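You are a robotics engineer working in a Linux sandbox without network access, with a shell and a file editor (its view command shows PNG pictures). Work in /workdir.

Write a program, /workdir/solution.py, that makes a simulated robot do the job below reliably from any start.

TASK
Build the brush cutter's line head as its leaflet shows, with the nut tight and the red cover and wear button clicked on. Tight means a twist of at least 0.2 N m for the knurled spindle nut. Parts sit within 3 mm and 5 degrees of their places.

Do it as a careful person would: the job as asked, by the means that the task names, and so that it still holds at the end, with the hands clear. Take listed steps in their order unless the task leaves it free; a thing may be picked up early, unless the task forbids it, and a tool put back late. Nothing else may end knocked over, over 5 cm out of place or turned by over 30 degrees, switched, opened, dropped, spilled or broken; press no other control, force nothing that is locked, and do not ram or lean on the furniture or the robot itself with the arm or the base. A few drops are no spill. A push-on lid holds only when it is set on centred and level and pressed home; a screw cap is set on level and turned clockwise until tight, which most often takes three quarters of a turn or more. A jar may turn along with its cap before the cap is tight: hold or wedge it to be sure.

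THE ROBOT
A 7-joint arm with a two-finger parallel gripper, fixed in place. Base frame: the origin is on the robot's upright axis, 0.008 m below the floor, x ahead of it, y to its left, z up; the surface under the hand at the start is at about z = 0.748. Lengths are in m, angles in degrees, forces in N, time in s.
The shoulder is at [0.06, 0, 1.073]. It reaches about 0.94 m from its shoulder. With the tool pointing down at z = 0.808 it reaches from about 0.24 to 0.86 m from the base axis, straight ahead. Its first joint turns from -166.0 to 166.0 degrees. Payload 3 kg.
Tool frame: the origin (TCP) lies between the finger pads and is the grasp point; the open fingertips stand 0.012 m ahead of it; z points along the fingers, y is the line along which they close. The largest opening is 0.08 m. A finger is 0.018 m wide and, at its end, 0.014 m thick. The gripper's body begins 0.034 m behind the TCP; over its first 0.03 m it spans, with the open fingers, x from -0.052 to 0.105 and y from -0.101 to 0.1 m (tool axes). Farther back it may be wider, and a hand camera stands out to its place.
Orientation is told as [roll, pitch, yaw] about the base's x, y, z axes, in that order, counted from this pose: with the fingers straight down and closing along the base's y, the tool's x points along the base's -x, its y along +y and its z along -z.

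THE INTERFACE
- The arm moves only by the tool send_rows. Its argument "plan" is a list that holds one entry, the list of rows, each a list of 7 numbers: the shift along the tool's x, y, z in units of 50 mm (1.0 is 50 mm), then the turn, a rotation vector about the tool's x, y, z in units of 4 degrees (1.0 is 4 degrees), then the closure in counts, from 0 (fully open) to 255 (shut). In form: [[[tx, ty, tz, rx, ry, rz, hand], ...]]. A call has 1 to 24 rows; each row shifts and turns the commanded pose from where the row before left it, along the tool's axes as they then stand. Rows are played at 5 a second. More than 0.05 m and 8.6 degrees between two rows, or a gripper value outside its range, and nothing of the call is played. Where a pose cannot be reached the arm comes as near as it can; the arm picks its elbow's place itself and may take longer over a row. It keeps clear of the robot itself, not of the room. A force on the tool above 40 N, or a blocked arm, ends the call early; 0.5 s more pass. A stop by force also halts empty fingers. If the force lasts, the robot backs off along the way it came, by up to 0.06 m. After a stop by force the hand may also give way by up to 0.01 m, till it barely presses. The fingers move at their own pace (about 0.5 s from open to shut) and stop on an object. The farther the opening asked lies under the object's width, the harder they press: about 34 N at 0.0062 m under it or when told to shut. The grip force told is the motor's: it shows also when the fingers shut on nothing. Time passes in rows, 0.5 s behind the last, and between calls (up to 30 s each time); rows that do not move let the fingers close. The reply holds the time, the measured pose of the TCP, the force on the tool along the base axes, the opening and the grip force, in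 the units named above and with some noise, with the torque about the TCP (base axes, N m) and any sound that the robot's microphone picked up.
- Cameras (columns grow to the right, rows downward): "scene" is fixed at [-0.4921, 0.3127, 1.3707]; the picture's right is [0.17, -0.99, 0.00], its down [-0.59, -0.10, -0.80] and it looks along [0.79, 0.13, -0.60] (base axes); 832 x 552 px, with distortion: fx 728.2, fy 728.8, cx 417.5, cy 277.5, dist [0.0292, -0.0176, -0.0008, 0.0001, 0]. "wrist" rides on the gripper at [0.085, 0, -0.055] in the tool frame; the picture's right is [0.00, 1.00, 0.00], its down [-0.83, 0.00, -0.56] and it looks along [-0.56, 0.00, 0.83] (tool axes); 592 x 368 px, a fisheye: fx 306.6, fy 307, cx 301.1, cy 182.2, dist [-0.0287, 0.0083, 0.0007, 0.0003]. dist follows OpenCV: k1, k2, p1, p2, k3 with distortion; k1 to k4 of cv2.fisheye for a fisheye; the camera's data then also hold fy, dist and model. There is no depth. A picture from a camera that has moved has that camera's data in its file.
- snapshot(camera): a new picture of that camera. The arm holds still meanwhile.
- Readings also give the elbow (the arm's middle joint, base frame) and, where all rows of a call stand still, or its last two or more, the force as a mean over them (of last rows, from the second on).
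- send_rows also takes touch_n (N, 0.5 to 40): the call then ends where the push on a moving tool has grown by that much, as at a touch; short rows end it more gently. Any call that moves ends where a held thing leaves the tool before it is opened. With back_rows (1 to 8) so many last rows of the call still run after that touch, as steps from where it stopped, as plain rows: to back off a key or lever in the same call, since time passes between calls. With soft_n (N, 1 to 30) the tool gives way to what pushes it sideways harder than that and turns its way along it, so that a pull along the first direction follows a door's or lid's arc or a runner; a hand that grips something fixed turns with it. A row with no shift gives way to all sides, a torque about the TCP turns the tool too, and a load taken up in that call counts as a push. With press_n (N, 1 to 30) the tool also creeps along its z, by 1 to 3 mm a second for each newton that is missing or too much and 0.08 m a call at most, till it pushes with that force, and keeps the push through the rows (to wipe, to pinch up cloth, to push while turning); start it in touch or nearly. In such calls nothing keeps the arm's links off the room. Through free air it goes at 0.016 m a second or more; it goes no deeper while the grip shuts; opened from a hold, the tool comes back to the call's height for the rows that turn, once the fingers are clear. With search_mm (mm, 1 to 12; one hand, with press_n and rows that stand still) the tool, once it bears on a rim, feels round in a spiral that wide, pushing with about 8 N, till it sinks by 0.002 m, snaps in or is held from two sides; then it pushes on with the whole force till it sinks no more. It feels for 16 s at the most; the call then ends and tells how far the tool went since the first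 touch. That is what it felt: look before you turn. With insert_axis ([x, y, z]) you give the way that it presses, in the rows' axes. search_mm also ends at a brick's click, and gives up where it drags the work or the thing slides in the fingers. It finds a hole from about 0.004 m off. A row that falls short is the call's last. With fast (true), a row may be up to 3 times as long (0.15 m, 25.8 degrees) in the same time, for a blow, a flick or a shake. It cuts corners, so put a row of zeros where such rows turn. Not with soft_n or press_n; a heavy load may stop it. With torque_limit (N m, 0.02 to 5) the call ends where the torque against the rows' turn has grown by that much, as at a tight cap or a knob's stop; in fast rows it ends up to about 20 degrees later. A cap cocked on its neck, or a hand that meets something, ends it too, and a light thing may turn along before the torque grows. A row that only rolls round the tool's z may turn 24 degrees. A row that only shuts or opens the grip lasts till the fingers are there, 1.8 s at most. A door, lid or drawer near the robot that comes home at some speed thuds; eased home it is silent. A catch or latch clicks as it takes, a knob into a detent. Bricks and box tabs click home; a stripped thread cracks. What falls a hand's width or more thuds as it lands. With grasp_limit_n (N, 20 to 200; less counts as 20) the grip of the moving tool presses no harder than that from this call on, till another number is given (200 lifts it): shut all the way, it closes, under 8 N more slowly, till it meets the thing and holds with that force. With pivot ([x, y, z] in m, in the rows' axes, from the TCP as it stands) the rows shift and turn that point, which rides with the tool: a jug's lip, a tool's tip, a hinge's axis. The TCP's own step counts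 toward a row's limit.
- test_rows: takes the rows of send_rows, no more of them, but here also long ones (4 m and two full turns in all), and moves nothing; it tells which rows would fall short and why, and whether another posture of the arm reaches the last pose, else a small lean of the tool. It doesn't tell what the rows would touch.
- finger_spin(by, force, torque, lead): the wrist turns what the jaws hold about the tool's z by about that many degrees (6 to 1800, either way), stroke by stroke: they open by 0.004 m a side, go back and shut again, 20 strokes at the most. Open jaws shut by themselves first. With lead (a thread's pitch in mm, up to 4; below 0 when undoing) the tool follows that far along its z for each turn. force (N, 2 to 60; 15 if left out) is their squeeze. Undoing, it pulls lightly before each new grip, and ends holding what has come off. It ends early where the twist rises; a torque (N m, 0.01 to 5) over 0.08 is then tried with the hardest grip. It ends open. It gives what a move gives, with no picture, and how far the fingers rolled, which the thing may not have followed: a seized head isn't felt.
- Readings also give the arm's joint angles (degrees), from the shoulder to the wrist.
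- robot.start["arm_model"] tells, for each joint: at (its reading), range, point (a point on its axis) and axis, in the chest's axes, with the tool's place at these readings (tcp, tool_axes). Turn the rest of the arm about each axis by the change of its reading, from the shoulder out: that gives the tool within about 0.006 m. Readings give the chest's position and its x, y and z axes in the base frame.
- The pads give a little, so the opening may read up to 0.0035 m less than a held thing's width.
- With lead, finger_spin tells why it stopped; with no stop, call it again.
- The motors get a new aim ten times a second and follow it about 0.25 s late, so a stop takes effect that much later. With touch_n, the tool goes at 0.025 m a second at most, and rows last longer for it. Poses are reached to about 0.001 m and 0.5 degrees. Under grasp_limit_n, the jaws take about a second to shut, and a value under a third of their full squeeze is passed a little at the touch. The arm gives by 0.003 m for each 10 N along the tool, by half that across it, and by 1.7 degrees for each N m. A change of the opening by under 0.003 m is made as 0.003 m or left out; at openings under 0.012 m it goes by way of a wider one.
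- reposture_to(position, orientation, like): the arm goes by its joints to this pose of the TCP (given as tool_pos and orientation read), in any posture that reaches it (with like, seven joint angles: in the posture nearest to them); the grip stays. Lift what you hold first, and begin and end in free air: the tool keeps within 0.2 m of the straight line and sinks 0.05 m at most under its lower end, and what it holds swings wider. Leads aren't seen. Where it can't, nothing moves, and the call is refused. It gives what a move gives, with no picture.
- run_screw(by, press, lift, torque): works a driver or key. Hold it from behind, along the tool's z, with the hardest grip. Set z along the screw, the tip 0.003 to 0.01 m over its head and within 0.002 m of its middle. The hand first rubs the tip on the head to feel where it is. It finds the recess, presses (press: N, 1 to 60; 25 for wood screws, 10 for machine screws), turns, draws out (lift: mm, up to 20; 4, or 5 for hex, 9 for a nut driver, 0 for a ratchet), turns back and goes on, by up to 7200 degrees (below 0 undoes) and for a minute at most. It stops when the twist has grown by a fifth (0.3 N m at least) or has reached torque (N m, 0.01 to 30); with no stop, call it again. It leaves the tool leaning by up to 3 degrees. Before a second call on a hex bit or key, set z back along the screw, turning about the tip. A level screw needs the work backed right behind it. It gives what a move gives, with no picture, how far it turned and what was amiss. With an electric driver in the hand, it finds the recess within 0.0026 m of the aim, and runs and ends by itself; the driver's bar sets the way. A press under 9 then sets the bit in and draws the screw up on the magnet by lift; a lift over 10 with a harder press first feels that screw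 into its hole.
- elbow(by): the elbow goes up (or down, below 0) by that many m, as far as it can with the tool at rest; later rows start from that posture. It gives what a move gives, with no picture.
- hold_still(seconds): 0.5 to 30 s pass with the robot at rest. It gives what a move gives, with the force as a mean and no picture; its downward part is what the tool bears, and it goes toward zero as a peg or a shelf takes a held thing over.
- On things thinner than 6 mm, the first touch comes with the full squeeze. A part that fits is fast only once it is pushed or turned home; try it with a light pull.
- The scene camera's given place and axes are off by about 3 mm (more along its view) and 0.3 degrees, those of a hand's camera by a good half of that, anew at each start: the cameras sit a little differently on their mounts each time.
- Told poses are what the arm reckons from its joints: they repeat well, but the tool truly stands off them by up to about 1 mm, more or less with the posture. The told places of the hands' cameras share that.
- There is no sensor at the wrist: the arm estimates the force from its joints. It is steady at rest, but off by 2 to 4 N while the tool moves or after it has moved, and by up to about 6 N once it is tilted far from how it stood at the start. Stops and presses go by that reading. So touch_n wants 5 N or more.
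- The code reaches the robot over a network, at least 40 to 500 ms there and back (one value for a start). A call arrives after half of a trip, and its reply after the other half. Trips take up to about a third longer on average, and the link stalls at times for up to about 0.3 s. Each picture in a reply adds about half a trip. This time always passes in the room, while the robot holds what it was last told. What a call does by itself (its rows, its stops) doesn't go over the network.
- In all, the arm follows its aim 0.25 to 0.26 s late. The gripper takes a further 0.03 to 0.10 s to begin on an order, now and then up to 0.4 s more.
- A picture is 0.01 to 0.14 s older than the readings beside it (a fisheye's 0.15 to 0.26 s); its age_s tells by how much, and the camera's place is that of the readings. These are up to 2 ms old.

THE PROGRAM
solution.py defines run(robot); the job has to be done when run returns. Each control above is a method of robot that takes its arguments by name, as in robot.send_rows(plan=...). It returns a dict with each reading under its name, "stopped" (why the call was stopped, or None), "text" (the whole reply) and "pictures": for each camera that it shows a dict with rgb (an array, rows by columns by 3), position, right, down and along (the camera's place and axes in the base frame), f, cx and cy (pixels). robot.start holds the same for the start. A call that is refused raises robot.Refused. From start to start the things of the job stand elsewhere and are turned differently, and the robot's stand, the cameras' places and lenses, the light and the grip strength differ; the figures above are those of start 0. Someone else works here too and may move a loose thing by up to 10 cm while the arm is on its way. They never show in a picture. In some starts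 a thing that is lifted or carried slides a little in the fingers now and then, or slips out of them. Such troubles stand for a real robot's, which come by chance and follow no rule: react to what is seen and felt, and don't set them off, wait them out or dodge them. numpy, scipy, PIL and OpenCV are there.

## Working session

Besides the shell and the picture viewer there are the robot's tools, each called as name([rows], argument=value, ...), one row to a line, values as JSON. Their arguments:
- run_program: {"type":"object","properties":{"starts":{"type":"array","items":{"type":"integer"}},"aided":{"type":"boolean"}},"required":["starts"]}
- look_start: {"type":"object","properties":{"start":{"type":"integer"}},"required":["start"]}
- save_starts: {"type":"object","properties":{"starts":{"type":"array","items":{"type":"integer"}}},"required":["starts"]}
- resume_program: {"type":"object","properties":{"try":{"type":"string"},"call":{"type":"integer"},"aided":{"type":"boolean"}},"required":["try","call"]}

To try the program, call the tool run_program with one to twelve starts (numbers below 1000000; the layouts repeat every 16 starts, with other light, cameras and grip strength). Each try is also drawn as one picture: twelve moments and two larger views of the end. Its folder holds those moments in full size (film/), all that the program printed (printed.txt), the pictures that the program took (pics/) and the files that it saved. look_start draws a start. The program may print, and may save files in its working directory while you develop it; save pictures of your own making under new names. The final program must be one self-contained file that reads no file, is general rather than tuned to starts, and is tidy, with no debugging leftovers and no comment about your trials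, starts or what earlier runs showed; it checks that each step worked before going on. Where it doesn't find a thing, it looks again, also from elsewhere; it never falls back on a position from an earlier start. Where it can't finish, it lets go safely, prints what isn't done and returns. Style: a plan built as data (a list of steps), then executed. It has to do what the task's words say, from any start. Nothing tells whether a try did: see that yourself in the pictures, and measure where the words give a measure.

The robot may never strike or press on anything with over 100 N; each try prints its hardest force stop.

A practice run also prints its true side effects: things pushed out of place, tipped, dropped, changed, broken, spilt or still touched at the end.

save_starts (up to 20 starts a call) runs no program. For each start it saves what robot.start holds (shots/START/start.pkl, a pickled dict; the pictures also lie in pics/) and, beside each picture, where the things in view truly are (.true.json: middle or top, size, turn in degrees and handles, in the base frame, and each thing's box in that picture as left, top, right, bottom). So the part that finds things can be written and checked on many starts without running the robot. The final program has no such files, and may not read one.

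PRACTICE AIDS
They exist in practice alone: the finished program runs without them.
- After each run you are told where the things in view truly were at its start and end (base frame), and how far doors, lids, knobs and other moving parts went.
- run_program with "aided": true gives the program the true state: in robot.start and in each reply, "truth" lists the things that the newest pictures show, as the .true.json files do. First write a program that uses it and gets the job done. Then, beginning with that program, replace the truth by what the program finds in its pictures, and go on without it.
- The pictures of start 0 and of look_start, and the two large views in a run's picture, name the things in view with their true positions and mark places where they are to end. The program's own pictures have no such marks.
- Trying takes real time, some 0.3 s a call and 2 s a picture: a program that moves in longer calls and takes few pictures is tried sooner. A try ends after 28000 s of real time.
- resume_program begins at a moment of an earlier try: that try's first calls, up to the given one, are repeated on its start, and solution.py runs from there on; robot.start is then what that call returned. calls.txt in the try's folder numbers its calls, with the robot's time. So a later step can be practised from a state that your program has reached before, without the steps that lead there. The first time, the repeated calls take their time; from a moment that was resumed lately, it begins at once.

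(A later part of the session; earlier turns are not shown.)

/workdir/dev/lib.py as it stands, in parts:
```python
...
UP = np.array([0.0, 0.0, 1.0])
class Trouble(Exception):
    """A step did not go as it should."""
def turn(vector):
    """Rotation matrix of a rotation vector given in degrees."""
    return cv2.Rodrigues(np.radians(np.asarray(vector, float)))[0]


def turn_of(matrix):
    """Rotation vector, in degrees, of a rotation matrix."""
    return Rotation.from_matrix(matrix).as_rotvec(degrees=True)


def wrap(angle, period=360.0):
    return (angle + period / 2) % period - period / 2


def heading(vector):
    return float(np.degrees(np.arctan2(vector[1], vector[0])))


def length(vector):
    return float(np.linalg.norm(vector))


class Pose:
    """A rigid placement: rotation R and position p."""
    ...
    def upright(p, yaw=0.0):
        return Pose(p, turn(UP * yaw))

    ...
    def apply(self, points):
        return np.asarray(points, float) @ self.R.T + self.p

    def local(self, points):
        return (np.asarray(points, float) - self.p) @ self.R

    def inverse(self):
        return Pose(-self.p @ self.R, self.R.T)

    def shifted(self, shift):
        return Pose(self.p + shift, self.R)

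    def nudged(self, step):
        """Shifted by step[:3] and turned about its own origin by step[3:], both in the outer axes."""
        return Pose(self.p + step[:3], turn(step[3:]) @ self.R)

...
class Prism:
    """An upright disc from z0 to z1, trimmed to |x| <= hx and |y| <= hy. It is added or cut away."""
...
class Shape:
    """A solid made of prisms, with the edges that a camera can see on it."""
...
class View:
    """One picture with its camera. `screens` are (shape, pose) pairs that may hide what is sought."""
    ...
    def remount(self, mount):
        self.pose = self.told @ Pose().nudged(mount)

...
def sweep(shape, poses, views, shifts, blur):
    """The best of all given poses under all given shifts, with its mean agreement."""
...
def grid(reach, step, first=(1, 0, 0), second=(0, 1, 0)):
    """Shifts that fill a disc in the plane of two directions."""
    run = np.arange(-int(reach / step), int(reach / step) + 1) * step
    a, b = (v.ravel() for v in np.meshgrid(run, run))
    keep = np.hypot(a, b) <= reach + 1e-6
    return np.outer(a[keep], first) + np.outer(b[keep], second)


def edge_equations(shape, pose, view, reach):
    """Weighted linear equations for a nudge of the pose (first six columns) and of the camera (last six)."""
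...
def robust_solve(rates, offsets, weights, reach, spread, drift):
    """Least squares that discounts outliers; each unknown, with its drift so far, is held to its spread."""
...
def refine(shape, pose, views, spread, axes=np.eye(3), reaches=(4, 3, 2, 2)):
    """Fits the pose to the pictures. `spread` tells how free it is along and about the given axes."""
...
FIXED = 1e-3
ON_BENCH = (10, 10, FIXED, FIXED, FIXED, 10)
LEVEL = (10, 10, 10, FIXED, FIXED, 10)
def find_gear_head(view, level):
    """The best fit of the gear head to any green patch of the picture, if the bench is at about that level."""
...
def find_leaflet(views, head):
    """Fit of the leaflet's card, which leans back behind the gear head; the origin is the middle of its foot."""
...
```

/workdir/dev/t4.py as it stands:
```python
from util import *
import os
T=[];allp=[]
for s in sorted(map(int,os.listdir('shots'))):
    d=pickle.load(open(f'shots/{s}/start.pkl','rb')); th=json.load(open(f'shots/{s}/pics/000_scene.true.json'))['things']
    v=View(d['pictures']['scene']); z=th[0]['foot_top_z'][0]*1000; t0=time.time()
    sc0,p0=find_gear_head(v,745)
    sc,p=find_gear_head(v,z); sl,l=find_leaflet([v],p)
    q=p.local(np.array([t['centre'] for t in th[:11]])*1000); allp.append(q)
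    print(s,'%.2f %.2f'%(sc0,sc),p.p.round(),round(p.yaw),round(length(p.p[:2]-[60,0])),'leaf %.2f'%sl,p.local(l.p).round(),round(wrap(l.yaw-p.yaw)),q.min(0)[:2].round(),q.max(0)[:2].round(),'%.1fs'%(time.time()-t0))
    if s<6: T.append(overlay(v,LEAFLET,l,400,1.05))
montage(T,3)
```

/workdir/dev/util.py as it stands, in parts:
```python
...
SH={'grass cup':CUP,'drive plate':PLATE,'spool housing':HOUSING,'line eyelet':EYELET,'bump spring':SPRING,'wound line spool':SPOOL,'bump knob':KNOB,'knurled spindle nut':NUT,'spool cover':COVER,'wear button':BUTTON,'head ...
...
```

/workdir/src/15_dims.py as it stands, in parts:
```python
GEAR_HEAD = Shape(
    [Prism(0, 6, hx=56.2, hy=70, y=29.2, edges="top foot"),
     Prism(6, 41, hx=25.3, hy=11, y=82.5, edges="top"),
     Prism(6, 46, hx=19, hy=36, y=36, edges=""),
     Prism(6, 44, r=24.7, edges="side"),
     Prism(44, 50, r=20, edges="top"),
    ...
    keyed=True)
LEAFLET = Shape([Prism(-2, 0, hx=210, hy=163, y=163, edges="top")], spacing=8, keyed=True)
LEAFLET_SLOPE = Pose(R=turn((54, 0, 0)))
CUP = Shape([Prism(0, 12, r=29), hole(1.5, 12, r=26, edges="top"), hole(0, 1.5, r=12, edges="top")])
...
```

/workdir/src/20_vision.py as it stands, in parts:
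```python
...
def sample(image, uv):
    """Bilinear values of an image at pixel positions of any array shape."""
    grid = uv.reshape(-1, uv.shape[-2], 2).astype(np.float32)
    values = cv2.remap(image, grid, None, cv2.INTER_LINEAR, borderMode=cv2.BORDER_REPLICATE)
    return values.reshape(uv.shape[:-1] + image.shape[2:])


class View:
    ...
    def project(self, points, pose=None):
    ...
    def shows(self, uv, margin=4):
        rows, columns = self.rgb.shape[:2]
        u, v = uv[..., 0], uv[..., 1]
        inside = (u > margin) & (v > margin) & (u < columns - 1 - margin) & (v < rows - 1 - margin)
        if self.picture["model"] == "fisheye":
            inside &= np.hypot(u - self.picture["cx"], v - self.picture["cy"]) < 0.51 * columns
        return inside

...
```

```bash
cd /workdir; sed -i 's/hy=163, y=163/hy=149, y=149/; s/turn((54, 0, 0))/turn((60, 0, 0))/' src/15_dims.py
cat >> src/30_find.py <<'EOF'
def calibrate(views, head, mount, height_spread, reaches):
    """Fits the gear head's pose and the error of the wrist camera's mount together."""
    spread = (10, 10, height_spread, FIXED, FIXED, 5, 1, 1, 1.5, 0.04, 0.04, 0.04)
    for reach in reaches:
        rates, offsets, weights = (np.concatenate(c) for c in zip(*(edge_equations(GEAR_HEAD, head, v, reach) for v in views)))
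        step = robust_solve(rates, offsets, weights, reach, spread, np.r_[np.zeros(6), mount])
        head, mount = head.nudged(step[:6]), mount + step[6:]
        for view in views:
            view.remount(mount)
    return head, mount


EOF
cat > src/40_arm.py <<'EOF'
# ---------------------------------------------------------------- the arm

FINGERS_DOWN = np.diag([-1.0, 1.0, -1.0])
FINGERTIP = 12.0
WIDEST = 80.0
CAMERA_AT = np.array([85.0, 0.0, -55.0])
CAMERA_ALONG = np.array([-0.56, 0.0, 0.828])
GIVE_PER_NEWTON = 0.33


def tool_axes(yaw, lean=0.0):
    """Fingers down with the camera facing along yaw; a lean swings the fingers that way too."""
    return turn(UP * yaw) @ turn((0, -lean, 0)) @ FINGERS_DOWN


def swing_and_yaw(axes):
    """Splits the tool's axes into a yaw and the level rotation vector that then leans it."""
    normal = np.cross(-UP, axes[:, 2])
    swing = normal * np.degrees(np.arctan2(length(normal), -axes[2, 2])) / max(length(normal), 1e-9)
    return swing, Pose(R=turn(-swing) @ axes @ FINGERS_DOWN).yaw


def fingers(gap):
    """The two fingers in the tool's frame."""
    return Shape([prism for side in (-1, 1) for prism in (
        Prism(-8, FINGERTIP + 0.5, hx=10, hy=8, y=side * (gap / 2 + 7.5)),
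        Prism(-20, -8, hx=10, hy=10, y=side * (gap / 2 + 13)),
        Prism(-40, -20, hx=12, hy=16, y=side * (gap / 2 + 15)))], spacing=20)


def hand_points(gap):
    """Points on the outside of fingers, gripper, camera and wrist, in the tool's frame."""
    points = [(x, side * (gap / 2 + y), z) for side in (-1, 1) for x in (-9, 0, 9)
              for y, z in ((0, 12), (7, 12), (14, 12), (16, -5), (21, -18), (27, -30))]
    points += [(x, y, z) for x, z in ((-22, -34), (0, -34), (22, -34), (-32, -80), (32, -80)) for y in np.linspace(-102, 102, 15)]
    points += [(x, y, z) for x, z in ((65, -45), (85, -34), (107, -45), (115, -70), (-52, -50), (-52, -95)) for y in (-22, 0, 22)]
    points += [(r * np.cos(a), r * np.sin(a), z) for r, z in ((90, -125), (70, -230)) for a in np.radians(range(0, 360, 20))]
    return np.array(points, float)


class Arm:
    """Moves the tool between poses, and keeps track of both the commanded pose (aim) and the measured one."""

    def __init__(self, robot):
        self.robot = robot
        model = robot.start["arm_model"]
        joints, tcp, last_axis = 1000 * np.array(model["point"]), 1000 * np.array(model["tcp"]), np.array(model["axis"][6])
        self.shoulder = 1000 * np.array(robot.start["chest position"]) + joints[1]
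        self.stretch = length(joints[3] - joints[1]) + length(joints[5] - joints[3])
        self.tool_length = float((tcp - joints[5]) @ last_axis)
        self.wrist_offset = length(np.cross(tcp - joints[5], last_axis))
        self.twist_range = (15 - model["range"][6][1], -15 - model["range"][6][0])
        self.read(robot.start)
        self.aim, self.opening = self.pose, WIDEST

    def read(self, reply):
        self.reply = reply
        axes = Rotation.from_euler("xyz", reply["orientation"], degrees=True).as_matrix() @ FINGERS_DOWN
        self.pose = Pose(1000 * np.array(reply["tool_pos"]), axes)
        self.gap = 1000 * reply["finger_gap"]
        self.force = np.array(reply.get("mean force", reply["force"]))

    def outward(self, point):
        return heading(point - self.shoulder)

    def twist(self, pose):
        """The tool's yaw against the outward direction, which the last joint has to make up."""
        middle = np.mean(self.twist_range)
        return wrap(swing_and_yaw(pose.R)[1] - self.outward(pose.p) - middle) + middle

    def spare_reach(self, pose):
        along = pose.R[:, 2]
        out = pose.p - self.tool_length * along - self.shoulder
        return self.stretch - np.hypot(out @ along, length(np.cross(out, along)) - self.wrist_offset)

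    def reaches(self, pose):
        wrist = pose.p - self.tool_length * pose.R[:, 2] - self.shoulder
        outward_lean = pose.R[:2, 2] @ wrist[:2] / length(wrist[:2])
        return (self.spare_reach(pose) > 4 and length(wrist[:2]) > 230 + 900 * np.clip(outward_lean, 0, 0.4)
                and self.twist_range[0] <= self.twist(pose) <= self.twist_range[1])

    def between(self, start, end, step):
        """Poses on the straight way from start to end, each within a row of the one before."""
        (swing0, yaw0), (swing1, _) = swing_and_yaw(start.R), swing_and_yaw(end.R)
        yaw_by = self.twist(end) - self.twist(start) + wrap(self.outward(end.p) - self.outward(start.p))
        count = int(np.ceil(max(length(end.p - start.p) / step, np.hypot(yaw_by, length(swing1 - swing0)) / 7.5, 1)))
        return [Pose(start.p + t * (end.p - start.p), turn(swing0 + t * (swing1 - swing0)) @ tool_axes(yaw0 + t * yaw_by))
                for t in np.arange(1, count + 1) / count]

    def play(self, poses, **options):
        """Sends the poses as rows. Returns why the robot stopped early, or None."""
        for first in range(0, len(poses), 24):
            start, rows = self.aim, []
            for pose in poses[first:first + 24]:
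                step = self.aim.inverse() @ pose
                rows.append([*(step.p / 50).tolist(), *(turn_of(step.R) / 4).tolist(), round(255 * (1 - self.opening / WIDEST))])
                self.aim = pose
            try:
                self.read(self.robot.send_rows(plan=[rows], **options))
            except self.robot.Refused:
                self.aim = start
                raise
            if self.reply["stopped"] or "press_n" in options:
                self.recover_aim()
            if self.reply["stopped"]:
                return self.reply["stopped"]
        return None

    def recover_aim(self):
        """Works out the commanded pose after a call that changed it by itself."""
        near = length((self.aim.p - self.pose.p)[:2]) < 1.2
        level = self.pose.p[2] - GIVE_PER_NEWTON * max(self.force[2], 0)
        aligned = length(turn_of(self.aim.R.T @ self.pose.R)) < 0.8
        self.aim = Pose([*(self.aim if near else self.pose).p[:2], level], (self.aim if aligned else self.pose).R)

    def move(self, *stations, step=45.0):
        """Moves through free air by way of the given poses, and comes to rest."""
        stations = [self.aim, *stations]
        poses = [pose for a, b in zip(stations, stations[1:]) for pose in self.between(a, b, step)]
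        stopped = self.play(poses + poses[-1:])
        if stopped or length(self.pose.p - self.aim.p) > 2.5:
            self.aim = self.pose
        if stopped:
            raise Trouble(f"the arm was {stopped}")

    def settle(self, target, tolerance=0.25):
        """Trims the aim until the measured pose is on the target; the joints stick a little."""
        for _ in range(5):
            miss, askew = target.p - self.pose.p, turn_of(target.R @ self.pose.R.T)
            if length(miss[:2]) < tolerance and abs(miss[2]) < 1 and length(askew) < 0.6:
                break
            gain = 0.7 if length(miss) < 1.5 else 1.0
            self.play(self.between(self.aim, self.aim.nudged(np.r_[gain * miss, askew * (length(askew) >= 0.6)]), 20))

    def feel(self, shift, force=7.0, step=4.0):
        """Moves straight until the tool meets something. Returns whether it did."""
        return bool(self.play(self.between(self.aim, self.aim.shifted(shift), step), touch_n=force))

    def open_to(self, opening):
        self.opening = float(np.clip(opening, 0, WIDEST))
        self.play([self.aim])


EOF
cat > src/50_room.py <<'EOF'
# ---------------------------------------------------------------- the bench

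def box_distance(points, low, high):
    beyond = np.maximum(np.array(low) - points, points - np.array(high))
    return np.linalg.norm(np.maximum(beyond, 0), axis=-1) + np.minimum(beyond.max(axis=-1), 0)


def post_distance(points, foot, radius, top):
    radial = np.linalg.norm(points[:, :2] - foot[:2], axis=1)
    return box_distance(np.c_[radial, points[:, 2]], (-radius, 0), (radius, top))


class Bench:
    """What is known of the things on the bench, and how much room they leave."""

    def __init__(self):
        self.head = None
        self.leaflet = None
        self.loose = {}
        self.fitted = {}

    @property
    def level(self):
        return self.head.p[2]

    def room(self, points, without=None):
        """The least distance from the points to the leaflet, the gear head and the parts."""
        on_head = self.head.local(points)
        distances = [box_distance(self.leaflet.local(points), (-210, 0, -150), (210, 300, 0)) - 6,
                     box_distance(on_head, (-57, -42, 0), (57, 100, 11)),
                     box_distance(on_head, (-26, -26, 0), (26, 108, 52)),
                     post_distance(points, self.head.p, 8, self.level + GEAR_HEAD.height)]
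        for part, pose in (self.loose | self.fitted).items():
            if part is not without:
                outline = pose.apply(part.shape.points)
                middle = pose.apply(UP * part.shape.height / 2)
                radius = np.linalg.norm((outline - middle)[:, :2], axis=1).max()
                distances.append(post_distance(points, middle, radius, outline[:, 2].max()))
        return float(np.min(distances))

    def room_along(self, poses, body, without=None):
        return self.room(np.vstack([pose.apply(body) for pose in poses]), without)


EOF
cat > src/60_job.py <<'EOF'
# ---------------------------------------------------------------- getting about and looking

NOMINAL_LEVEL = 745.0
SURVEY_POINTS = ((-230, 130), (-230, -110), (0, -130), (220, -130), (220, 60), (0, 80))


class Worker:
    """The arm and its cameras at the bench."""

    def __init__(self, robot):
        self.robot, self.arm, self.bench = robot, Arm(robot), Bench()
        self.mount = np.zeros(6)
        self.load = np.zeros((0, 3))

    def snapshot(self):
        picture = self.robot.snapshot(camera="wrist")["pictures"]["wrist"]
        return View(picture, self.mount, [(fingers(self.arm.gap), self.arm.pose)])

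    def travel(self, target, without=None):
        """Goes up, across and down to the target, by the shortest of a few ways that keep clear of everything."""
        arm, bench, start = self.arm, self.bench, self.arm.aim
        body = np.vstack([hand_points(max(arm.gap, arm.opening)), self.load])
        wanted = min(15, bench.room_along([start, target], body, without) - 1)
        backs = [np.zeros(3)] + [-distance * bench.head.R[:, 1] for distance in (80, 160)]
        ways = []
        for rise in (0, 30, 60, 100, 160, 240):
            height = max(start.p[2], target.p[2]) + rise
            over = [pose.shifted(UP * (height - pose.p[2])) for pose in (start, target)]
            for back in backs:
                detour = [pose.shifted(back) for pose in over if bench.head.local(pose.p)[1] > 20 and back.any()]
                stations = [start] + [self.within_reach(pose) for pose in (over[0], *detour, over[1])] + [target]
                legs = [(a, b) for a, b in zip(stations, stations[1:]) if length(a.p - b.p) + length(a.R - b.R) > 1e-3]
                room = bench.room_along([start] + [p for a, b in legs for p in arm.between(a, b, 12)], body, without)
                ways.append((max(wanted - room, 0), sum(length(a.p - b.p) for a, b in legs), [b for _, b in legs]))
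            if min(way[0] for way in ways) == 0:
                break
        lack, _, stations = min(ways, key=lambda way: way[:2])
        if lack > 10:
            raise Trouble("there is no clear way for the hand")
        arm.move(*stations, target, step=30 if len(self.load) else 45)

    def within_reach(self, pose):
        """The pose, drawn in toward the shoulder as far as it has to be."""
        inward = turn(UP * self.arm.outward(pose.p)) @ (-2, 0, 0)
        for _ in range(150):
            if self.arm.spare_reach(pose) > 4:
                break
            pose = pose.shifted(inward)
        return pose

    def look_at(self, point, distance, yaw=None):
        """A wrist picture of the point from about that distance, facing as nearly along yaw as there is room for."""
        arm = self.arm
        yaw = arm.outward(point) if yaw is None else yaw
        body, options = hand_points(max(arm.gap, arm.opening)), []
        for farther in (0, 40, 100):
            for lean in (0, 12, 24):
                for aside in range(-180, 180, 15):
                    axes = tool_axes(yaw + aside, lean)
                    ideal = Pose(point - axes @ (CAMERA_AT + (distance + farther) * CAMERA_ALONG), axes)
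                    pose = self.within_reach(ideal)
                    options.append((abs(aside) + 3 * lean + 2 * farther + 2 * length(pose.p - ideal.p), pose))
        for _, pose in sorted(options, key=lambda option: option[0]):
            if arm.reaches(pose) and self.bench.room_along([pose], body) > 15:
                self.travel(pose)
                return self.snapshot()
        raise Trouble("there is no room to take a look")

    def sight_gear_head(self):
        """Finds the gear head and the leaflet roughly, from afar."""
        for view in self.distant_views():
            score, head = find_gear_head(view, NOMINAL_LEVEL)
            if score > 0.35:
                self.bench.head, self.bench.leaflet = head, find_leaflet([view], head)[1]
                return
        raise Trouble("the gear head is not in sight")

    def distant_views(self):
        """The scene camera's pictures, then the wrist camera's from along an arc at the starting height."""
        yield View(self.robot.start["pictures"]["scene"])
        yield self.snapshot()
        first = self.arm.outward(self.arm.pose.p)
        for yaw in np.clip(first + np.array([0, -35, -70, -35, 0, 35, 70]), -150, 150):
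            place = self.arm.shoulder + turn(UP * yaw) @ (420, 0, 0)
            self.arm.move(Pose([*place[:2], self.arm.aim.p[2]], tool_axes(yaw)))
            yield self.snapshot()
            yield View(self.robot.snapshot(camera="scene")["pictures"]["scene"])

    def measure_gear_head(self):
        """Looks at the spindle from four sides and touches its top; this also calibrates the wrist camera."""
        arm, bench = self.arm, self.bench
        view = self.look_at(bench.head.apply((0, 20, 30)), 260)
        guesses = [bench.head.nudged(np.r_[UP * dz, UP * yaw]) for dz in range(-24, 25, 4) for yaw in (-3, 0, 3)]
        head = refine(GEAR_HEAD, sweep(GEAR_HEAD, guesses, [view], grid(45, 2), 1.3)[1], [view], LEVEL)
        if match(GEAR_HEAD, head, [view]) < 0.35:
            raise Trouble("the gear head is not where it seemed to be")
        bench.leaflet, bench.head = bench.leaflet.shifted(head.p - bench.head.p), head
        outward = arm.outward(head.p)
        views = [self.look_at(head.apply(UP * 60), 145, outward + aside) for aside in (180, 90, -90, 0)]
        head, mount = calibrate(views + [view], head, self.mount, 10, (14, 12, 10, 8, 6, 4, 3, 2, 2))
        arm.opening = 0
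        arm.move(Pose(head.apply(UP * (GEAR_HEAD.height + FINGERTIP + 15)), tool_axes(outward)))
        if not arm.feel(-28 * UP, force=6, step=2):
            raise Trouble("the spindle's top was not felt")
        rise = arm.pose.p[2] - FINGERTIP - SPINDLE_TOP - head.p[2]
        arm.move(arm.aim.shifted(30 * UP))
        arm.opening = WIDEST
        mount[:3] += rise * UP @ view.told.R
        head, mount = calibrate(views + [view], head.shifted(rise * UP), mount, FIXED, (4, 3, 2, 2, 2))
        if abs(rise) > 10 or min(match(GEAR_HEAD, head, [v]) for v in views) < 0.35:
            raise Trouble("the views of the gear head do not agree")
        bench.head, self.mount = head, mount

    def survey_views(self):
        return [self.look_at(self.bench.head.apply((x, y, 0)), 290) for x, y in SURVEY_POINTS]


SPINDLE_TOP = 81.0
EOF
python3 - <<'EOF'
s=open('/workdir/src/30_find.py').read()
s=s.replace('''0.04, 0.04)
''','''0.04, 0.04)
    for view in views:
        view.remount(mount)
''')
open('/workdir/src/30_find.py','w').write(s)
EOF
cat > dev/spy.py <<'EOF'

import pickle, time, traceback
np.set_printoptions(precision=2, suppress=True, linewidth=170)
LOG = open('log.txt', 'w'); FITS = []; TRUTH = []
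def note(*a): print(*a, file=LOG, flush=True)
class Spy:
    def __init__(s, r): s.r = r; s.start = r.start; s.Refused = r.Refused; s.n = 0; s.k = 0
    def __getattr__(s, name):
        def call(**kw):
            l = getattr(s.r, name)(**kw); s.n += 1
            o = {k: (len(v[0]) if k == 'plan' else v) for k, v in kw.items()}
            if 'tool_pos' in l:
                extra = [x for x in l['text'].split('\n') if x.split(':')[0] not in ('clock','tool_pos','orientation','force','mean force','ft_torque','finger_gap','gripper_force','joint angles','elbow','chest position','chest axes',"joints allow a turn about the tool's z of")]
                extra = [x.replace("the force on the tool changed by as much as was asked; the commanded pose now lies on the row's line, as far along as the tool got", 'touch') for x in extra]
                note('#%d %.0fs' % (s.n, l['clock']), name if name != 'send_rows' else '', ' '.join('%s=%s' % x for x in o.items()), (np.array(l['tool_pos']) * 1000).round(1).tolist(), l['orientation'], 'F', l['force'], 'Tz', l['ft_torque'][2], 'g %.1f %.0f' % (l['finger_gap'] * 1000, l['gripper_force']), *extra)
            elif name == 'snapshot':
                s.k += 1
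                for p in l['pictures'].values(): p['k'] = s.k
                note('#%d pic %d' % (s.n, s.k)); s.truth = l.get('truth'); TRUTH.append((s.k, s.truth))
            else: note('#%d' % s.n, name, l['text'])
            return l
        return call
def shape_name(shape): return next((k for k, v in globals().items() if v is shape), None)
_match = match
def match(shape, pose, views, blur=0.6):
    m = _match(shape, pose, views, blur)
    import sys
    who = sys._getframe(1).f_code.co_name
    FITS.append(dict(shape=shape_name(shape), p=pose.p, R=pose.R, score=m, who=who, views=[(v.picture.get('k', 0), v.pose.p, v.pose.R) for v in views]))
    return m
def dump():
    pickle.dump((FITS, TRUTH), open('fits.pkl', 'wb'))
EOF
cat > dev/x4.py <<'EOF'
def run(robot):
    w = Worker(Spy(robot))
    w.sight_gear_head(); w.measure_gear_head()
    V = w.survey_views()
    s, l = find_leaflet(V, w.bench.head)
    print(w.bench.head.p, w.bench.head.yaw, w.mount, s, l.p, l.yaw, w.bench.leaflet.p, w.bench.leaflet.yaw, [round(f['score'], 2) for f in FITS])
    pickle.dump(dict(head=(w.bench.head.p, w.bench.head.R), mount=w.mount, leaflet=(l.p, l.R), views=[(v.picture, v.screens[0][1].p, v.screens[0][1].R) for v in V]), open('survey.pkl', 'wb'))
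    dump()
EOF
cat > mk.sh <<'EOF'
cd /workdir; cat src/*.py > dev/lib.py; cat dev/lib.py dev/spy.py "$@" > solution.py; python3 -m py_compile solution.py
EOF
sh mk.sh dev/x4.py; python3 dev/t4.py | awk '{print $1,$2,$3}' | head -0; python3 dev/t4.py | grep -o '^[0-9]* \|leaf [^]]*] -\?[0-9]*' | paste - - | paste - - -
```

```text
0 	leaf 0.59 [ 80. 177.  -3.] 1	1 	leaf 0.92 [ -3. 175.  10.] 2	2 	leaf 0.98 [ 70. 133.  10.] -8
3 	leaf 1.04 [ 58. 168.  13.] -2	4 	leaf 1.01 [ 52. 167.  10.] -2	5 	leaf 1.02 [-15. 171.  16.] -6
6 	leaf 1.04 [-51. 185.  13.] -5	7 	leaf 1.00 [  8. 164.   3.] 0	8 	leaf 0.69 [ 20. 191.   5.] -4
9 	leaf 0.99 [ 91. 133.  22.] -3	10 	leaf 1.00 [ 68. 174.   8.] 6	11 	leaf 1.05 [ 26. 177.  15.] -2
12 	leaf 0.96 [ 47. 183.   6.] 1	13 	leaf 0.75 [-50. 159.   9.] 3	14 	leaf 0.60 [ 71. 185.  -3.] 0
15 	leaf 0.97 [ 18. 135.   9.] 8	16 	leaf 1.04 [ 70. 167.  14.] 1	17 	leaf 0.99 [ -1. 176.   8.] 2
18 	leaf 1.04 [ 72. 132.  13.] -8	19 	leaf 1.04 [ 69. 168.  10.] -3	20 	leaf 1.05 [ 54. 167.  13.] -2
21 	leaf 0.95 [-27. 171.  12.] -6	22 	leaf 0.91 [-46. 185.   8.] -5	23 	leaf 0.96 [  7. 163.   3.] 0
24 	leaf 0.98 [ 23. 182.   6.] -5	25 	leaf 0.97 [ 72. 150.   5.] -3	26 	leaf 1.02 [ 71. 170.  13.] 6
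27 	leaf 1.00 [ 31. 180.   7.] -3	28 	leaf 0.99 [ 35. 178.  13.] 1	29 	leaf 0.97 [-60. 152.  11.] 2
30 	leaf 0.98 [ 58. 169.  11.] 2	31 	leaf 1.02 [ 20. 135.   9.] 8	46 	leaf 0.96 [ 65. 173.   7.] 1
62 	leaf 1.07 [ 66. 173.   5.] 2		
```

run_program(starts=[0,3,10,30], aided=true)

```text
start 0: the program ran to its end; ended at 49 s after 27 calls; force stops 0; side effects: none; picture: runs/006_start0/film.png
truly, at the start (base frame, m): grass cup middle [0.238, 0.379, 0.754], turned 17.0 degrees; drive plate middle [-0.03, 0.656, 0.754], turned 68.0 degrees; spool housing middle [0.02, 0.451, 0.766], turned 132.0 degrees; line eyelet middle [0.388, 0.59, 0.758], turned 94.0 degrees; line eyelet middle [0.095, 0.751, 0.758], turned -101.0 degrees; bump spring middle [0.432, 0.425, 0.759], turned -51.0 degrees; wound line spool middle [0.355, 0.468, 0.767], turned -177.0 degrees; bump knob middle [0.53, 0.341, 0.762], turned 105.0 degrees; knurled spindle nut middle [0.146, 0.406, 0.759], turned -153.0 degrees; spool cover middle [0.499, 0.515, 0.758], turned -31.0 degrees; wear button middle [0.098, 0.597, 0.756], turned -59.0 degrees
truly, at the end (base frame, m): grass cup middle [0.238, 0.379, 0.754], turned 17.0 degrees; drive plate middle [-0.03, 0.656, 0.754], turned 68.0 degrees; spool housing middle [0.02, 0.451, 0.766], turned 132.0 degrees; line eyelet middle [0.388, 0.59, 0.758], turned 94.0 degrees; line eyelet middle [0.095, 0.751, 0.758], turned -101.0 degrees; bump spring middle [0.432, 0.425, 0.759], turned -51.0 degrees; wound line spool middle [0.355, 0.468, 0.767], turned -177.0 degrees; bump knob middle [0.53, 0.341, 0.762], turned 105.0 degrees; knurled spindle nut middle [0.146, 0.406, 0.759], turned -153.0 degrees; spool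 cover middle [0.499, 0.515, 0.758], turned -31.0 degrees; wear button middle [0.098, 0.597, 0.756], turned -59.0 degrees; line head leaflet middle [0.344, 0.768, 0.881], turned -5.0 degrees
[240.29 510.45 748.1 ] -6.515526879718572 [-1.04  2.21 -2.48 -0.04  0.02  0.01] 0.7974569797515869 [334.71 672.28 752.79] -5.362927144101166 [336.87 675.69 743.  ] -5.524088310319466 [0.66, 0.59, 0.8, 0.78, 0.77, 0.77, 0.81, 0.8]

start 3: the program ran to its end; ended at 47 s after 27 calls; force stops 0; side effects: none; picture: runs/006_start3/film.png
truly, at the start (base frame, m): grass cup middle [0.448, 0.401, 0.742], turned 44.0 degrees; drive plate middle [0.387, 0.232, 0.742], turned 156.0 degrees; spool housing middle [0.278, 0.398, 0.754], turned -118.0 degrees; line eyelet middle [0.639, 0.415, 0.746], turned -159.0 degrees; line eyelet middle [0.482, 0.707, 0.746], turned 128.0 degrees; bump spring middle [0.645, 0.325, 0.747], turned -160.0 degrees; wound line spool middle [0.485, 0.261, 0.755], turned -108.0 degrees; bump knob middle [0.571, 0.105, 0.75], turned -52.0 degrees; knurled spindle nut middle [0.409, 0.577, 0.747], turned -12.0 degrees; spool cover middle [0.77, 0.16, 0.746], turned -34.0 degrees; wear button middle [0.658, 0.255, 0.744], turned 159.0 degrees; base gasket middle [0.747, -0.015, 0.752], turned -41.0 degrees
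truly, at the end (base frame, m): grass cup middle [0.448, 0.401, 0.742], turned 44.0 degrees; drive plate middle [0.387, 0.232, 0.742], turned 156.0 degrees; spool housing middle [0.278, 0.398, 0.754], turned -118.0 degrees; line eyelet middle [0.639, 0.415, 0.746], turned -159.0 degrees; line eyelet middle [0.482, 0.707, 0.746], turned 128.0 degrees; bump spring middle [0.645, 0.325, 0.747], turned -160.0 degrees; wound line spool middle [0.485, 0.261, 0.755], turned -108.0 degrees; bump knob middle [0.571, 0.105, 0.75], turned -52.0 degrees; knurled spindle nut middle [0.409, 0.577, 0.747], turned -12.0 degrees; spool cover middle [0.77, 0.16, 0.746], turned -34.0 degrees; wear button middle [0.658, 0.255, 0.744], turned 159.0 degrees; line head leaflet middle [0.743, 0.503, 0.869], turned -44.0 degrees
[515.32 344.7  736.  ] -40.84802459330985 [ 1.15  1.25 -1.95  0.02  0.04  0.01] 0.8138368129730225 [675.41 432.96 743.39] -43.76000026432977 [679.34 433.47 736.25] -43.18294644589891 [0.62, 0.25, 0.29, 1.04, 0.76, 0.78, 0.74, 0.75, 0.81, 0.81]

start 10: the program ran to its end; ended at 53 s after 27 calls; force stops 1, the hardest at 40 N; side effects: none; picture: runs/006_start10/film.png
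truly, at the start (base frame, m): grass cup middle [0.259, -0.438, 0.738], turned 7.0 degrees; drive plate middle [0.269, -0.328, 0.738], turned 40.0 degrees; spool housing middle [0.427, -0.414, 0.75], turned -168.0 degrees; line eyelet middle [0.466, -0.317, 0.741], turned 35.0 degrees; line eyelet middle [0.282, -0.205, 0.741], turned 98.0 degrees; bump spring middle [0.356, -0.548, 0.742], turned -25.0 degrees; wound line spool middle [0.074, -0.5, 0.751], turned 52.0 degrees; bump knob middle [0.07, -0.645, 0.746], turned -139.0 degrees; knurled spindle nut middle [0.212, -0.365, 0.743], turned 102.0 degrees; spool cover middle [0.03, -0.778, 0.742], turned 60.0 degrees; wear button middle [0.157, -0.619, 0.739], turned 124.0 degrees
truly, at the end (base frame, m): grass cup middle [0.259, -0.438, 0.738], turned 7.0 degrees; drive plate middle [0.269, -0.328, 0.738], turned 40.0 degrees; spool housing middle [0.427, -0.414, 0.75], turned -168.0 degrees; line eyelet middle [0.466, -0.317, 0.741], turned 35.0 degrees; line eyelet middle [0.282, -0.205, 0.741], turned 98.0 degrees; bump spring middle [0.356, -0.548, 0.742], turned -25.0 degrees; wound line spool middle [0.074, -0.5, 0.751], turned 52.0 degrees; bump knob middle [0.07, -0.645, 0.746], turned -139.0 degrees; knurled spindle nut middle [0.212, -0.365, 0.743], turned 102.0 degrees; spool cover middle [0.03, -0.778, 0.742], turned 60.0 degrees; wear button middle [0.157, -0.619, 0.739], turned 124.0 degrees; line head leaflet middle [0.38, -0.757, 0.864], turned -129.0 degrees
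[ 225.29 -525.86  732.2 ] -134.80019477239688 [ 2.26  0.15  3.2  -0.02  0.04  0.02] 0.748624861240387 [ 304.33 -694.46  737.51] -129.14804590118374 [ 310.28 -687.13  728.21] -129.14408159714165 [0.17, 0.52, 0.25, 1.0, 0.8, 0.65, 0.78, 0.73, 0.79, 0.75]

start 30: the program ran to its end; ended at 55 s after 27 calls; force stops 0; side effects: none; picture: runs/006_start30/film.png
truly, at the start (base frame, m): grass cup middle [0.314, 0.611, 0.755], turned 76.0 degrees; drive plate middle [0.067, 0.78, 0.755], turned 105.0 degrees; spool housing middle [0.061, 0.635, 0.767], turned -175.0 degrees; line eyelet middle [0.044, 0.547, 0.759], turned -54.0 degrees; line eyelet middle [0.405, 0.723, 0.759], turned -50.0 degrees; bump spring middle [0.184, 0.536, 0.76], turned 98.0 degrees; wound line spool middle [0.41, 0.646, 0.768], turned -77.0 degrees; bump knob middle [0.399, 0.506, 0.763], turned 24.0 degrees; knurled spindle nut middle [0.152, 0.746, 0.76], turned 114.0 degrees; spool cover middle [0.562, 0.668, 0.759], turned 40.0 degrees; wear button middle [0.384, 0.84, 0.757], turned -176.0 degrees
truly, at the end (base frame, m): grass cup middle [0.314, 0.611, 0.755], turned 76.0 degrees; drive plate middle [0.067, 0.78, 0.755], turned 105.0 degrees; spool housing middle [0.061, 0.635, 0.767], turned -175.0 degrees; line eyelet middle [0.044, 0.547, 0.759], turned -54.0 degrees; line eyelet middle [0.405, 0.723, 0.759], turned -50.0 degrees; bump spring middle [0.184, 0.536, 0.76], turned 98.0 degrees; wound line spool middle [0.41, 0.646, 0.768], turned -77.0 degrees; bump knob middle [0.399, 0.506, 0.763], turned 24.0 degrees; knurled spindle nut middle [0.152, 0.746, 0.76], turned 114.0 degrees; spool cover middle [0.562, 0.668, 0.759], turned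 40.0 degrees; wear button middle [0.384, 0.84, 0.757], turned -176.0 degrees; line head leaflet middle [0.304, 0.984, 0.882], turned 6.0 degrees
[264.3  709.68 749.1 ] 4.567548144169084 [ 0.51  1.46 -1.24  0.   -0.01 -0.02] 0.743241548538208 [313.95 887.6  755.57] 6.341373966752336 [314.67 890.27 748.38] 5.704439665872914 [0.68, 0.19, 0.2, 0.72, 0.79, 0.74, 0.78, 0.75, 0.83, 0.74]
```

```bash
cd /workdir; ls runs; cat runs/*_start30/log.txt
```

```text
002_start1
003_start0
005_start0
006_start0
006_start10
006_start3
006_start30
#1 6s  plan=15 [246.8, 679.3, 935.7] [0.0, -0.1, 74.6] F [0.6, 2.3, 1.7] Tz -0.06 g 80.0 0
#2 pic 1
#3 13s  plan=24 [263.5, 706.8, 935.0] [0.0, 0.0, -105.9] F [-0.9, 0.0, -1.1] Tz 0.02 g 80.0 0
#4 15s  plan=4 [263.5, 706.9, 871.1] [0.0, 0.0, -106.1] F [-0.4, 0.7, 1.6] Tz -0.07 g 80.0 0
#5 pic 2
#6 19s  plan=14 [260.5, 711.2, 871.3] [-0.1, -0.1, 164.0] F [0.6, 0.6, 0.3] Tz 0.07 g 80.0 0
#7 pic 3
#8 25s  plan=24 [268.1, 709.3, 871.7] [-0.1, -0.3, -16.3] F [0.2, 1.6, 0.3] Tz -0.05 g 80.0 0
#9 26s  plan=2 [268.3, 709.2, 871.8] [-0.1, -0.3, -16.1] F [0.7, 1.4, 0.5] Tz -0.07 g 80.0 0
#10 pic 4
#11 30s  plan=14 [265.4, 713.7, 870.7] [-0.2, 0.0, 74.0] F [0.6, 0.8, 1.3] Tz -0.08 g 80.0 0
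#12 pic 5
#13 33s  plan=2 [264.0, 709.5, 854.6] [-0.2, -0.1, 74.0] F [0.9, 0.7, 2.5] Tz 0.04 g 0.0 26
#14 35s  plan=14 touch_n=6 [264.0, 709.7, 842.1] [-0.2, 0.0, 74.0] F [0.5, -0.6, 2.8] Tz -0.06 g 0.0 27 stopped in row 9: touch
#15 37s  plan=2 [263.9, 709.7, 872.5] [-0.2, -0.1, 74.0] F [-1.4, 0.3, -0.4] Tz -0.01 g 0.0 26
#16 40s  plan=10 [28.1, 743.1, 935.4] [-0.2, -0.1, 92.6] F [0.8, 2.1, -0.3] Tz -0.04 g 80.0 0
#17 pic 6
#18 43s  plan=9 [45.9, 503.6, 935.3] [0.1, -0.1, 91.5] F [0.3, 1.1, 0.9] Tz 0.03 g 80.0 0
#19 pic 7
#20 46s  plan=7 [247.8, 506.2, 934.9] [0.1, -0.3, 69.8] F [0.1, 1.9, 1.9] Tz -0.05 g 80.0 0
#21 pic 8
#22 49s  plan=7 [448.2, 534.1, 935.1] [0.1, -0.2, 53.9] F [0.5, 0.2, 1.5] Tz 0.03 g 80.0 0
#23 pic 9
#24 52s  plan=7 [435.0, 705.6, 935.0] [-0.1, -0.1, 62.0] F [-0.8, 1.1, 1.4] Tz 0.0 g 80.0 0
#25 pic 10
#26 55s  plan=7 [238.9, 714.1, 935.4] [-0.2, -0.1, 75.9] F [0.1, 2.8, 0.0] Tz 0.02 g 80.0 0
#27 pic 11
```

```bash
cd /workdir; grep stopped runs/006_start10/log.txt; cat runs/006_start10/pics/002_wrist.json; ls runs/006_start10/pics | grep png | tr '\n' ' '; python3 -c "
import pickle,cv2,numpy as np
T=[]
for s in (3,30):
    d=pickle.load(open(f'runs/006_start{s}/survey.pkl','rb'))
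    T+=[v[0]['rgb'][::-1,::-1,::-1] for v in d['views']]
T=T[:6]+T[9:]
cv2.imwrite('pics/a.png',np.vstack([np.hstack(T[i*3:i*3+3]) for i in range(3)]))
"
```

```text
#14 34s  plan=14 touch_n=6 [225.5, -526.1, 825.2] [0.0, 0.1, -72.9] F [-1.4, 0.1, -0.6] Tz -0.09 g 0.0 0 stops so far: 1, the hardest at 40 N stopped in row 10: the force on the tool passed its limit at 40 N (the readings are from after the stop); the commanded pose is now the measured one
000_scene.png 000_wrist.png 003_wrist.png 007_wrist.png 010_wrist.png 014_wrist.png 017_wrist.png 023_wrist.png 026_wrist.png 028_wrist.png 031_wrist.png 033_wrist.png 036_wrist.png cat: runs/006_start10/pics/002_wrist.json: No such file or directory
```

View /workdir/pics/a.png

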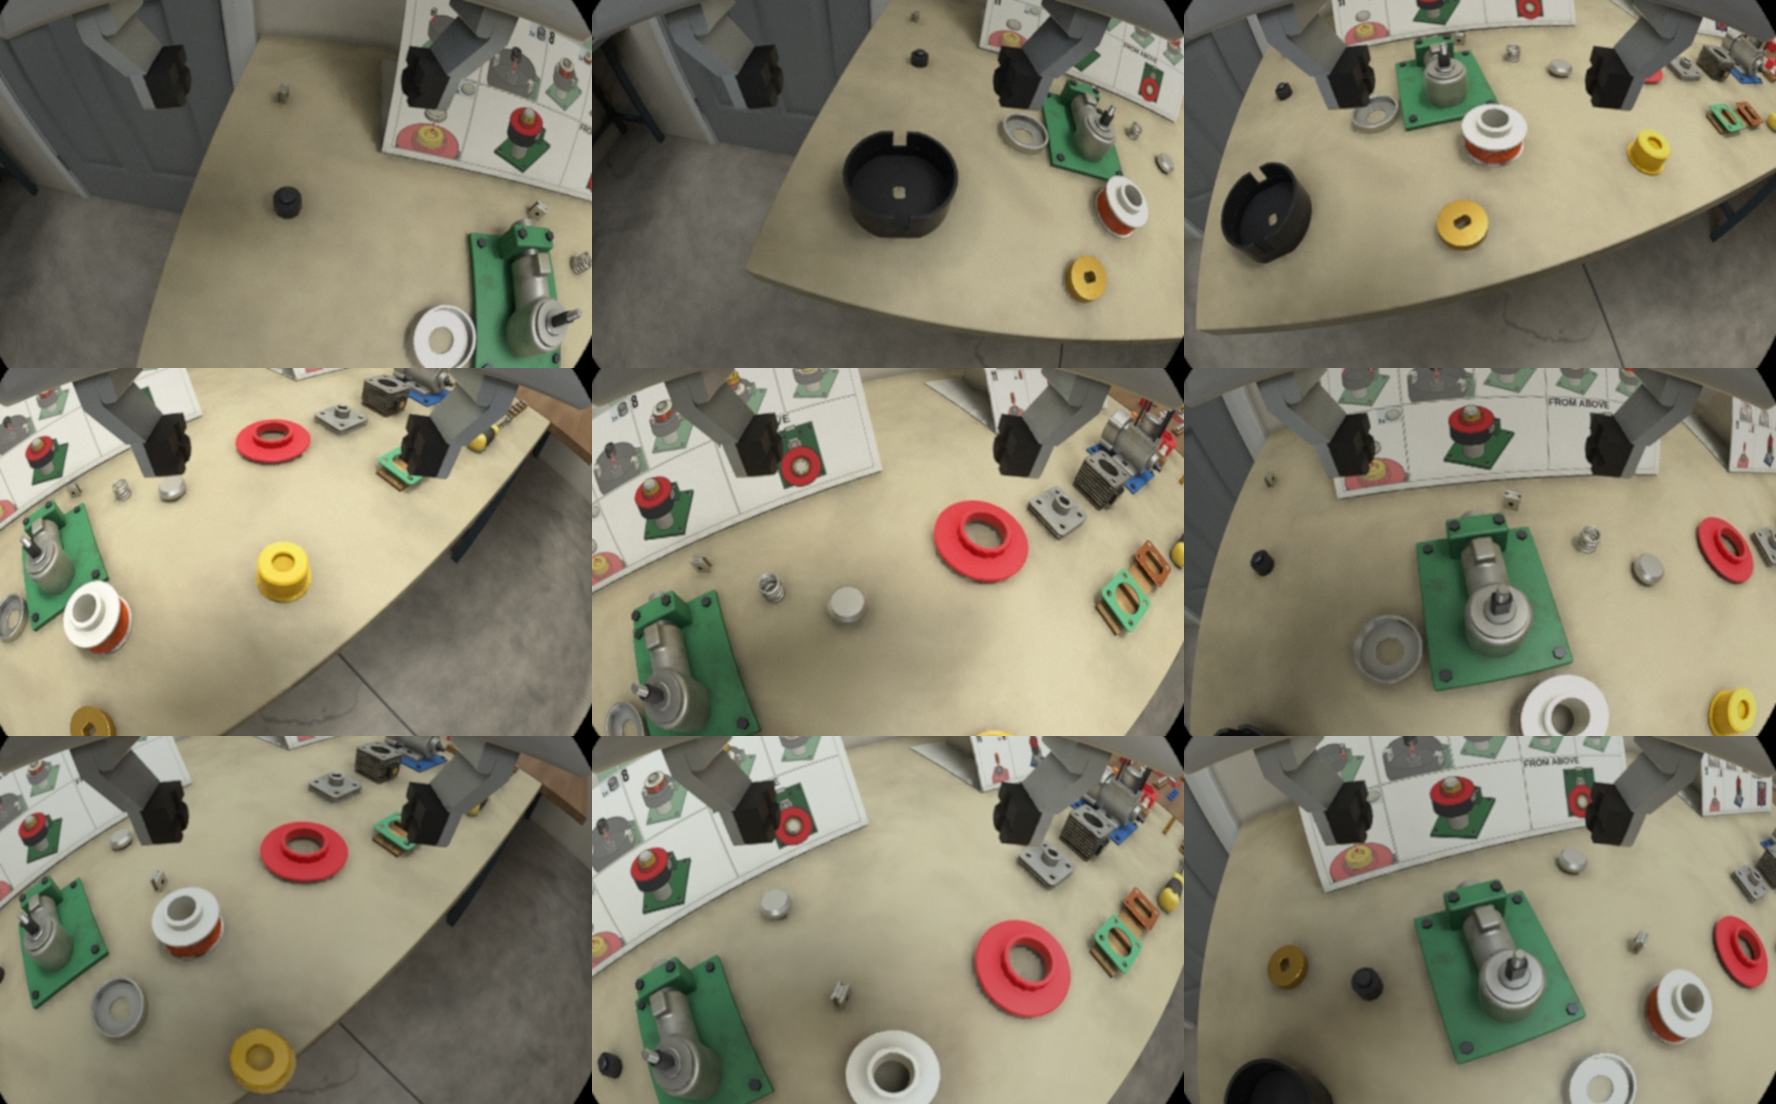

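```bash
cd /workdir; cat >> dev/util.py <<'EOF'
def truth(s):
    return [t for t in json.load(open(f'/workdir/shots/{s}/pics/000_scene.true.json'))['things'] if t['name'] in SH]
def survey(path):
    d=pickle.load(open(path+'/survey.pkl','rb'))
    b=Bench(); b.head=Pose(*d['head']); b.leaflet=Pose(*d['leaflet'])
    return b,[View(p,d['mount'],[(fingers(80),Pose(pp,R))]) for p,pp,R in d['views']]
EOF
cat > dev/t6.py <<'EOF'
from util import *
R={}
for s in (0,3,10,30):
    b,V=survey(f'runs/006_start{s}')
    for t in truth(s):
        sh=SH[t['name']]; p=Pose.upright([*np.array(t['centre'][:2])*1000,b.level],t['yaw'])
        vs=sorted([v for v in V if v.shows(v.project(p.p),20)],key=lambda v:length(v.pose.p-p.p))[:2]
        q=refine(sh,p,vs,ON_BENCH)
        for v in vs:
            inner=sample(v.tone,v.project(p.p+grid(sh.radius*.85,sh.radius/8)+UP*sh.height*.6))
            a=np.radians(range(0,360,6)); outer=np.median(sample(v.tone,v.project(p.p+(sh.radius+28)*np.c_[np.cos(a),np.sin(a),0*a])),0)
            R.setdefault(t['name'],[]).append(np.r_[np.median(inner,0)-outer,match(sh,q,[v]),length(q.p-p.p),wrap(q.yaw-p.yaw),outer])
for k,v in R.items(): print('%-20s'%k,np.min(v,0),np.max(v,0))
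EOF
python3 dev/t6.py
```

```text
grass cup            [-0.18 -0.21 -0.06  0.55  0.67  0.05  4.78  0.21  0.06] [ 0.4  -0.17 -0.04  0.84  1.53  0.09  5.23  0.49  0.1 ]
drive plate          [-0.46  0.64  0.17  0.83  0.38 -2.07  4.76  0.24  0.06] [-0.13  0.78  0.21  0.92  1.94  2.66  5.26  0.5   0.09]
spool housing        [-1.02 -0.36 -0.08  0.68  0.55 -0.98  4.8   0.2   0.06] [-0.84 -0.26 -0.07  0.78  1.45  0.37  5.03  0.48  0.08]
line eyelet          [-0.31 -0.17 -0.04  0.11  0.25 -2.98  4.8   0.21  0.05] [ 0.07 -0.    0.    0.38  1.42  2.01  5.25  0.5   0.09]
bump spring          [-0.58 -0.2  -0.04  0.37  0.34  0.01  4.93  0.21  0.06] [-0.1  -0.08 -0.03  0.55  0.73  0.03  5.24  0.49  0.09]
wound line spool     [ 0.14 -0.21 -0.06  0.5   0.36 -0.09  4.81  0.21  0.06] [ 0.25 -0.17 -0.03  0.79  1.33  0.06  5.31  0.47  0.08]
bump knob            [-0.31  0.8   0.25  0.72  0.49  0.03  4.84  0.21  0.07] [-0.06  1.36  0.53  0.83  1.23  0.09  5.39  0.48  0.09]
knurled spindle nut  [-0.91 -0.32 -0.1   0.51  0.14  0.02  4.85  0.22  0.06] [-0.62 -0.27 -0.08  0.73  0.71  0.03  5.16  0.48  0.1 ]
spool cover          [-0.53  0.67 -0.79  0.76  0.32  0.13  5.08  0.21  0.07] [-0.37  1.01 -0.57  0.83  1.95  0.32  5.41  0.49  0.09]
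wear button          [-0.08 -0.21 -0.05  0.45  0.49  0.02  4.87  0.22  0.07] [ 0.14 -0.15 -0.04  0.65  1.42  0.05  5.29  0.48  0.09]
```

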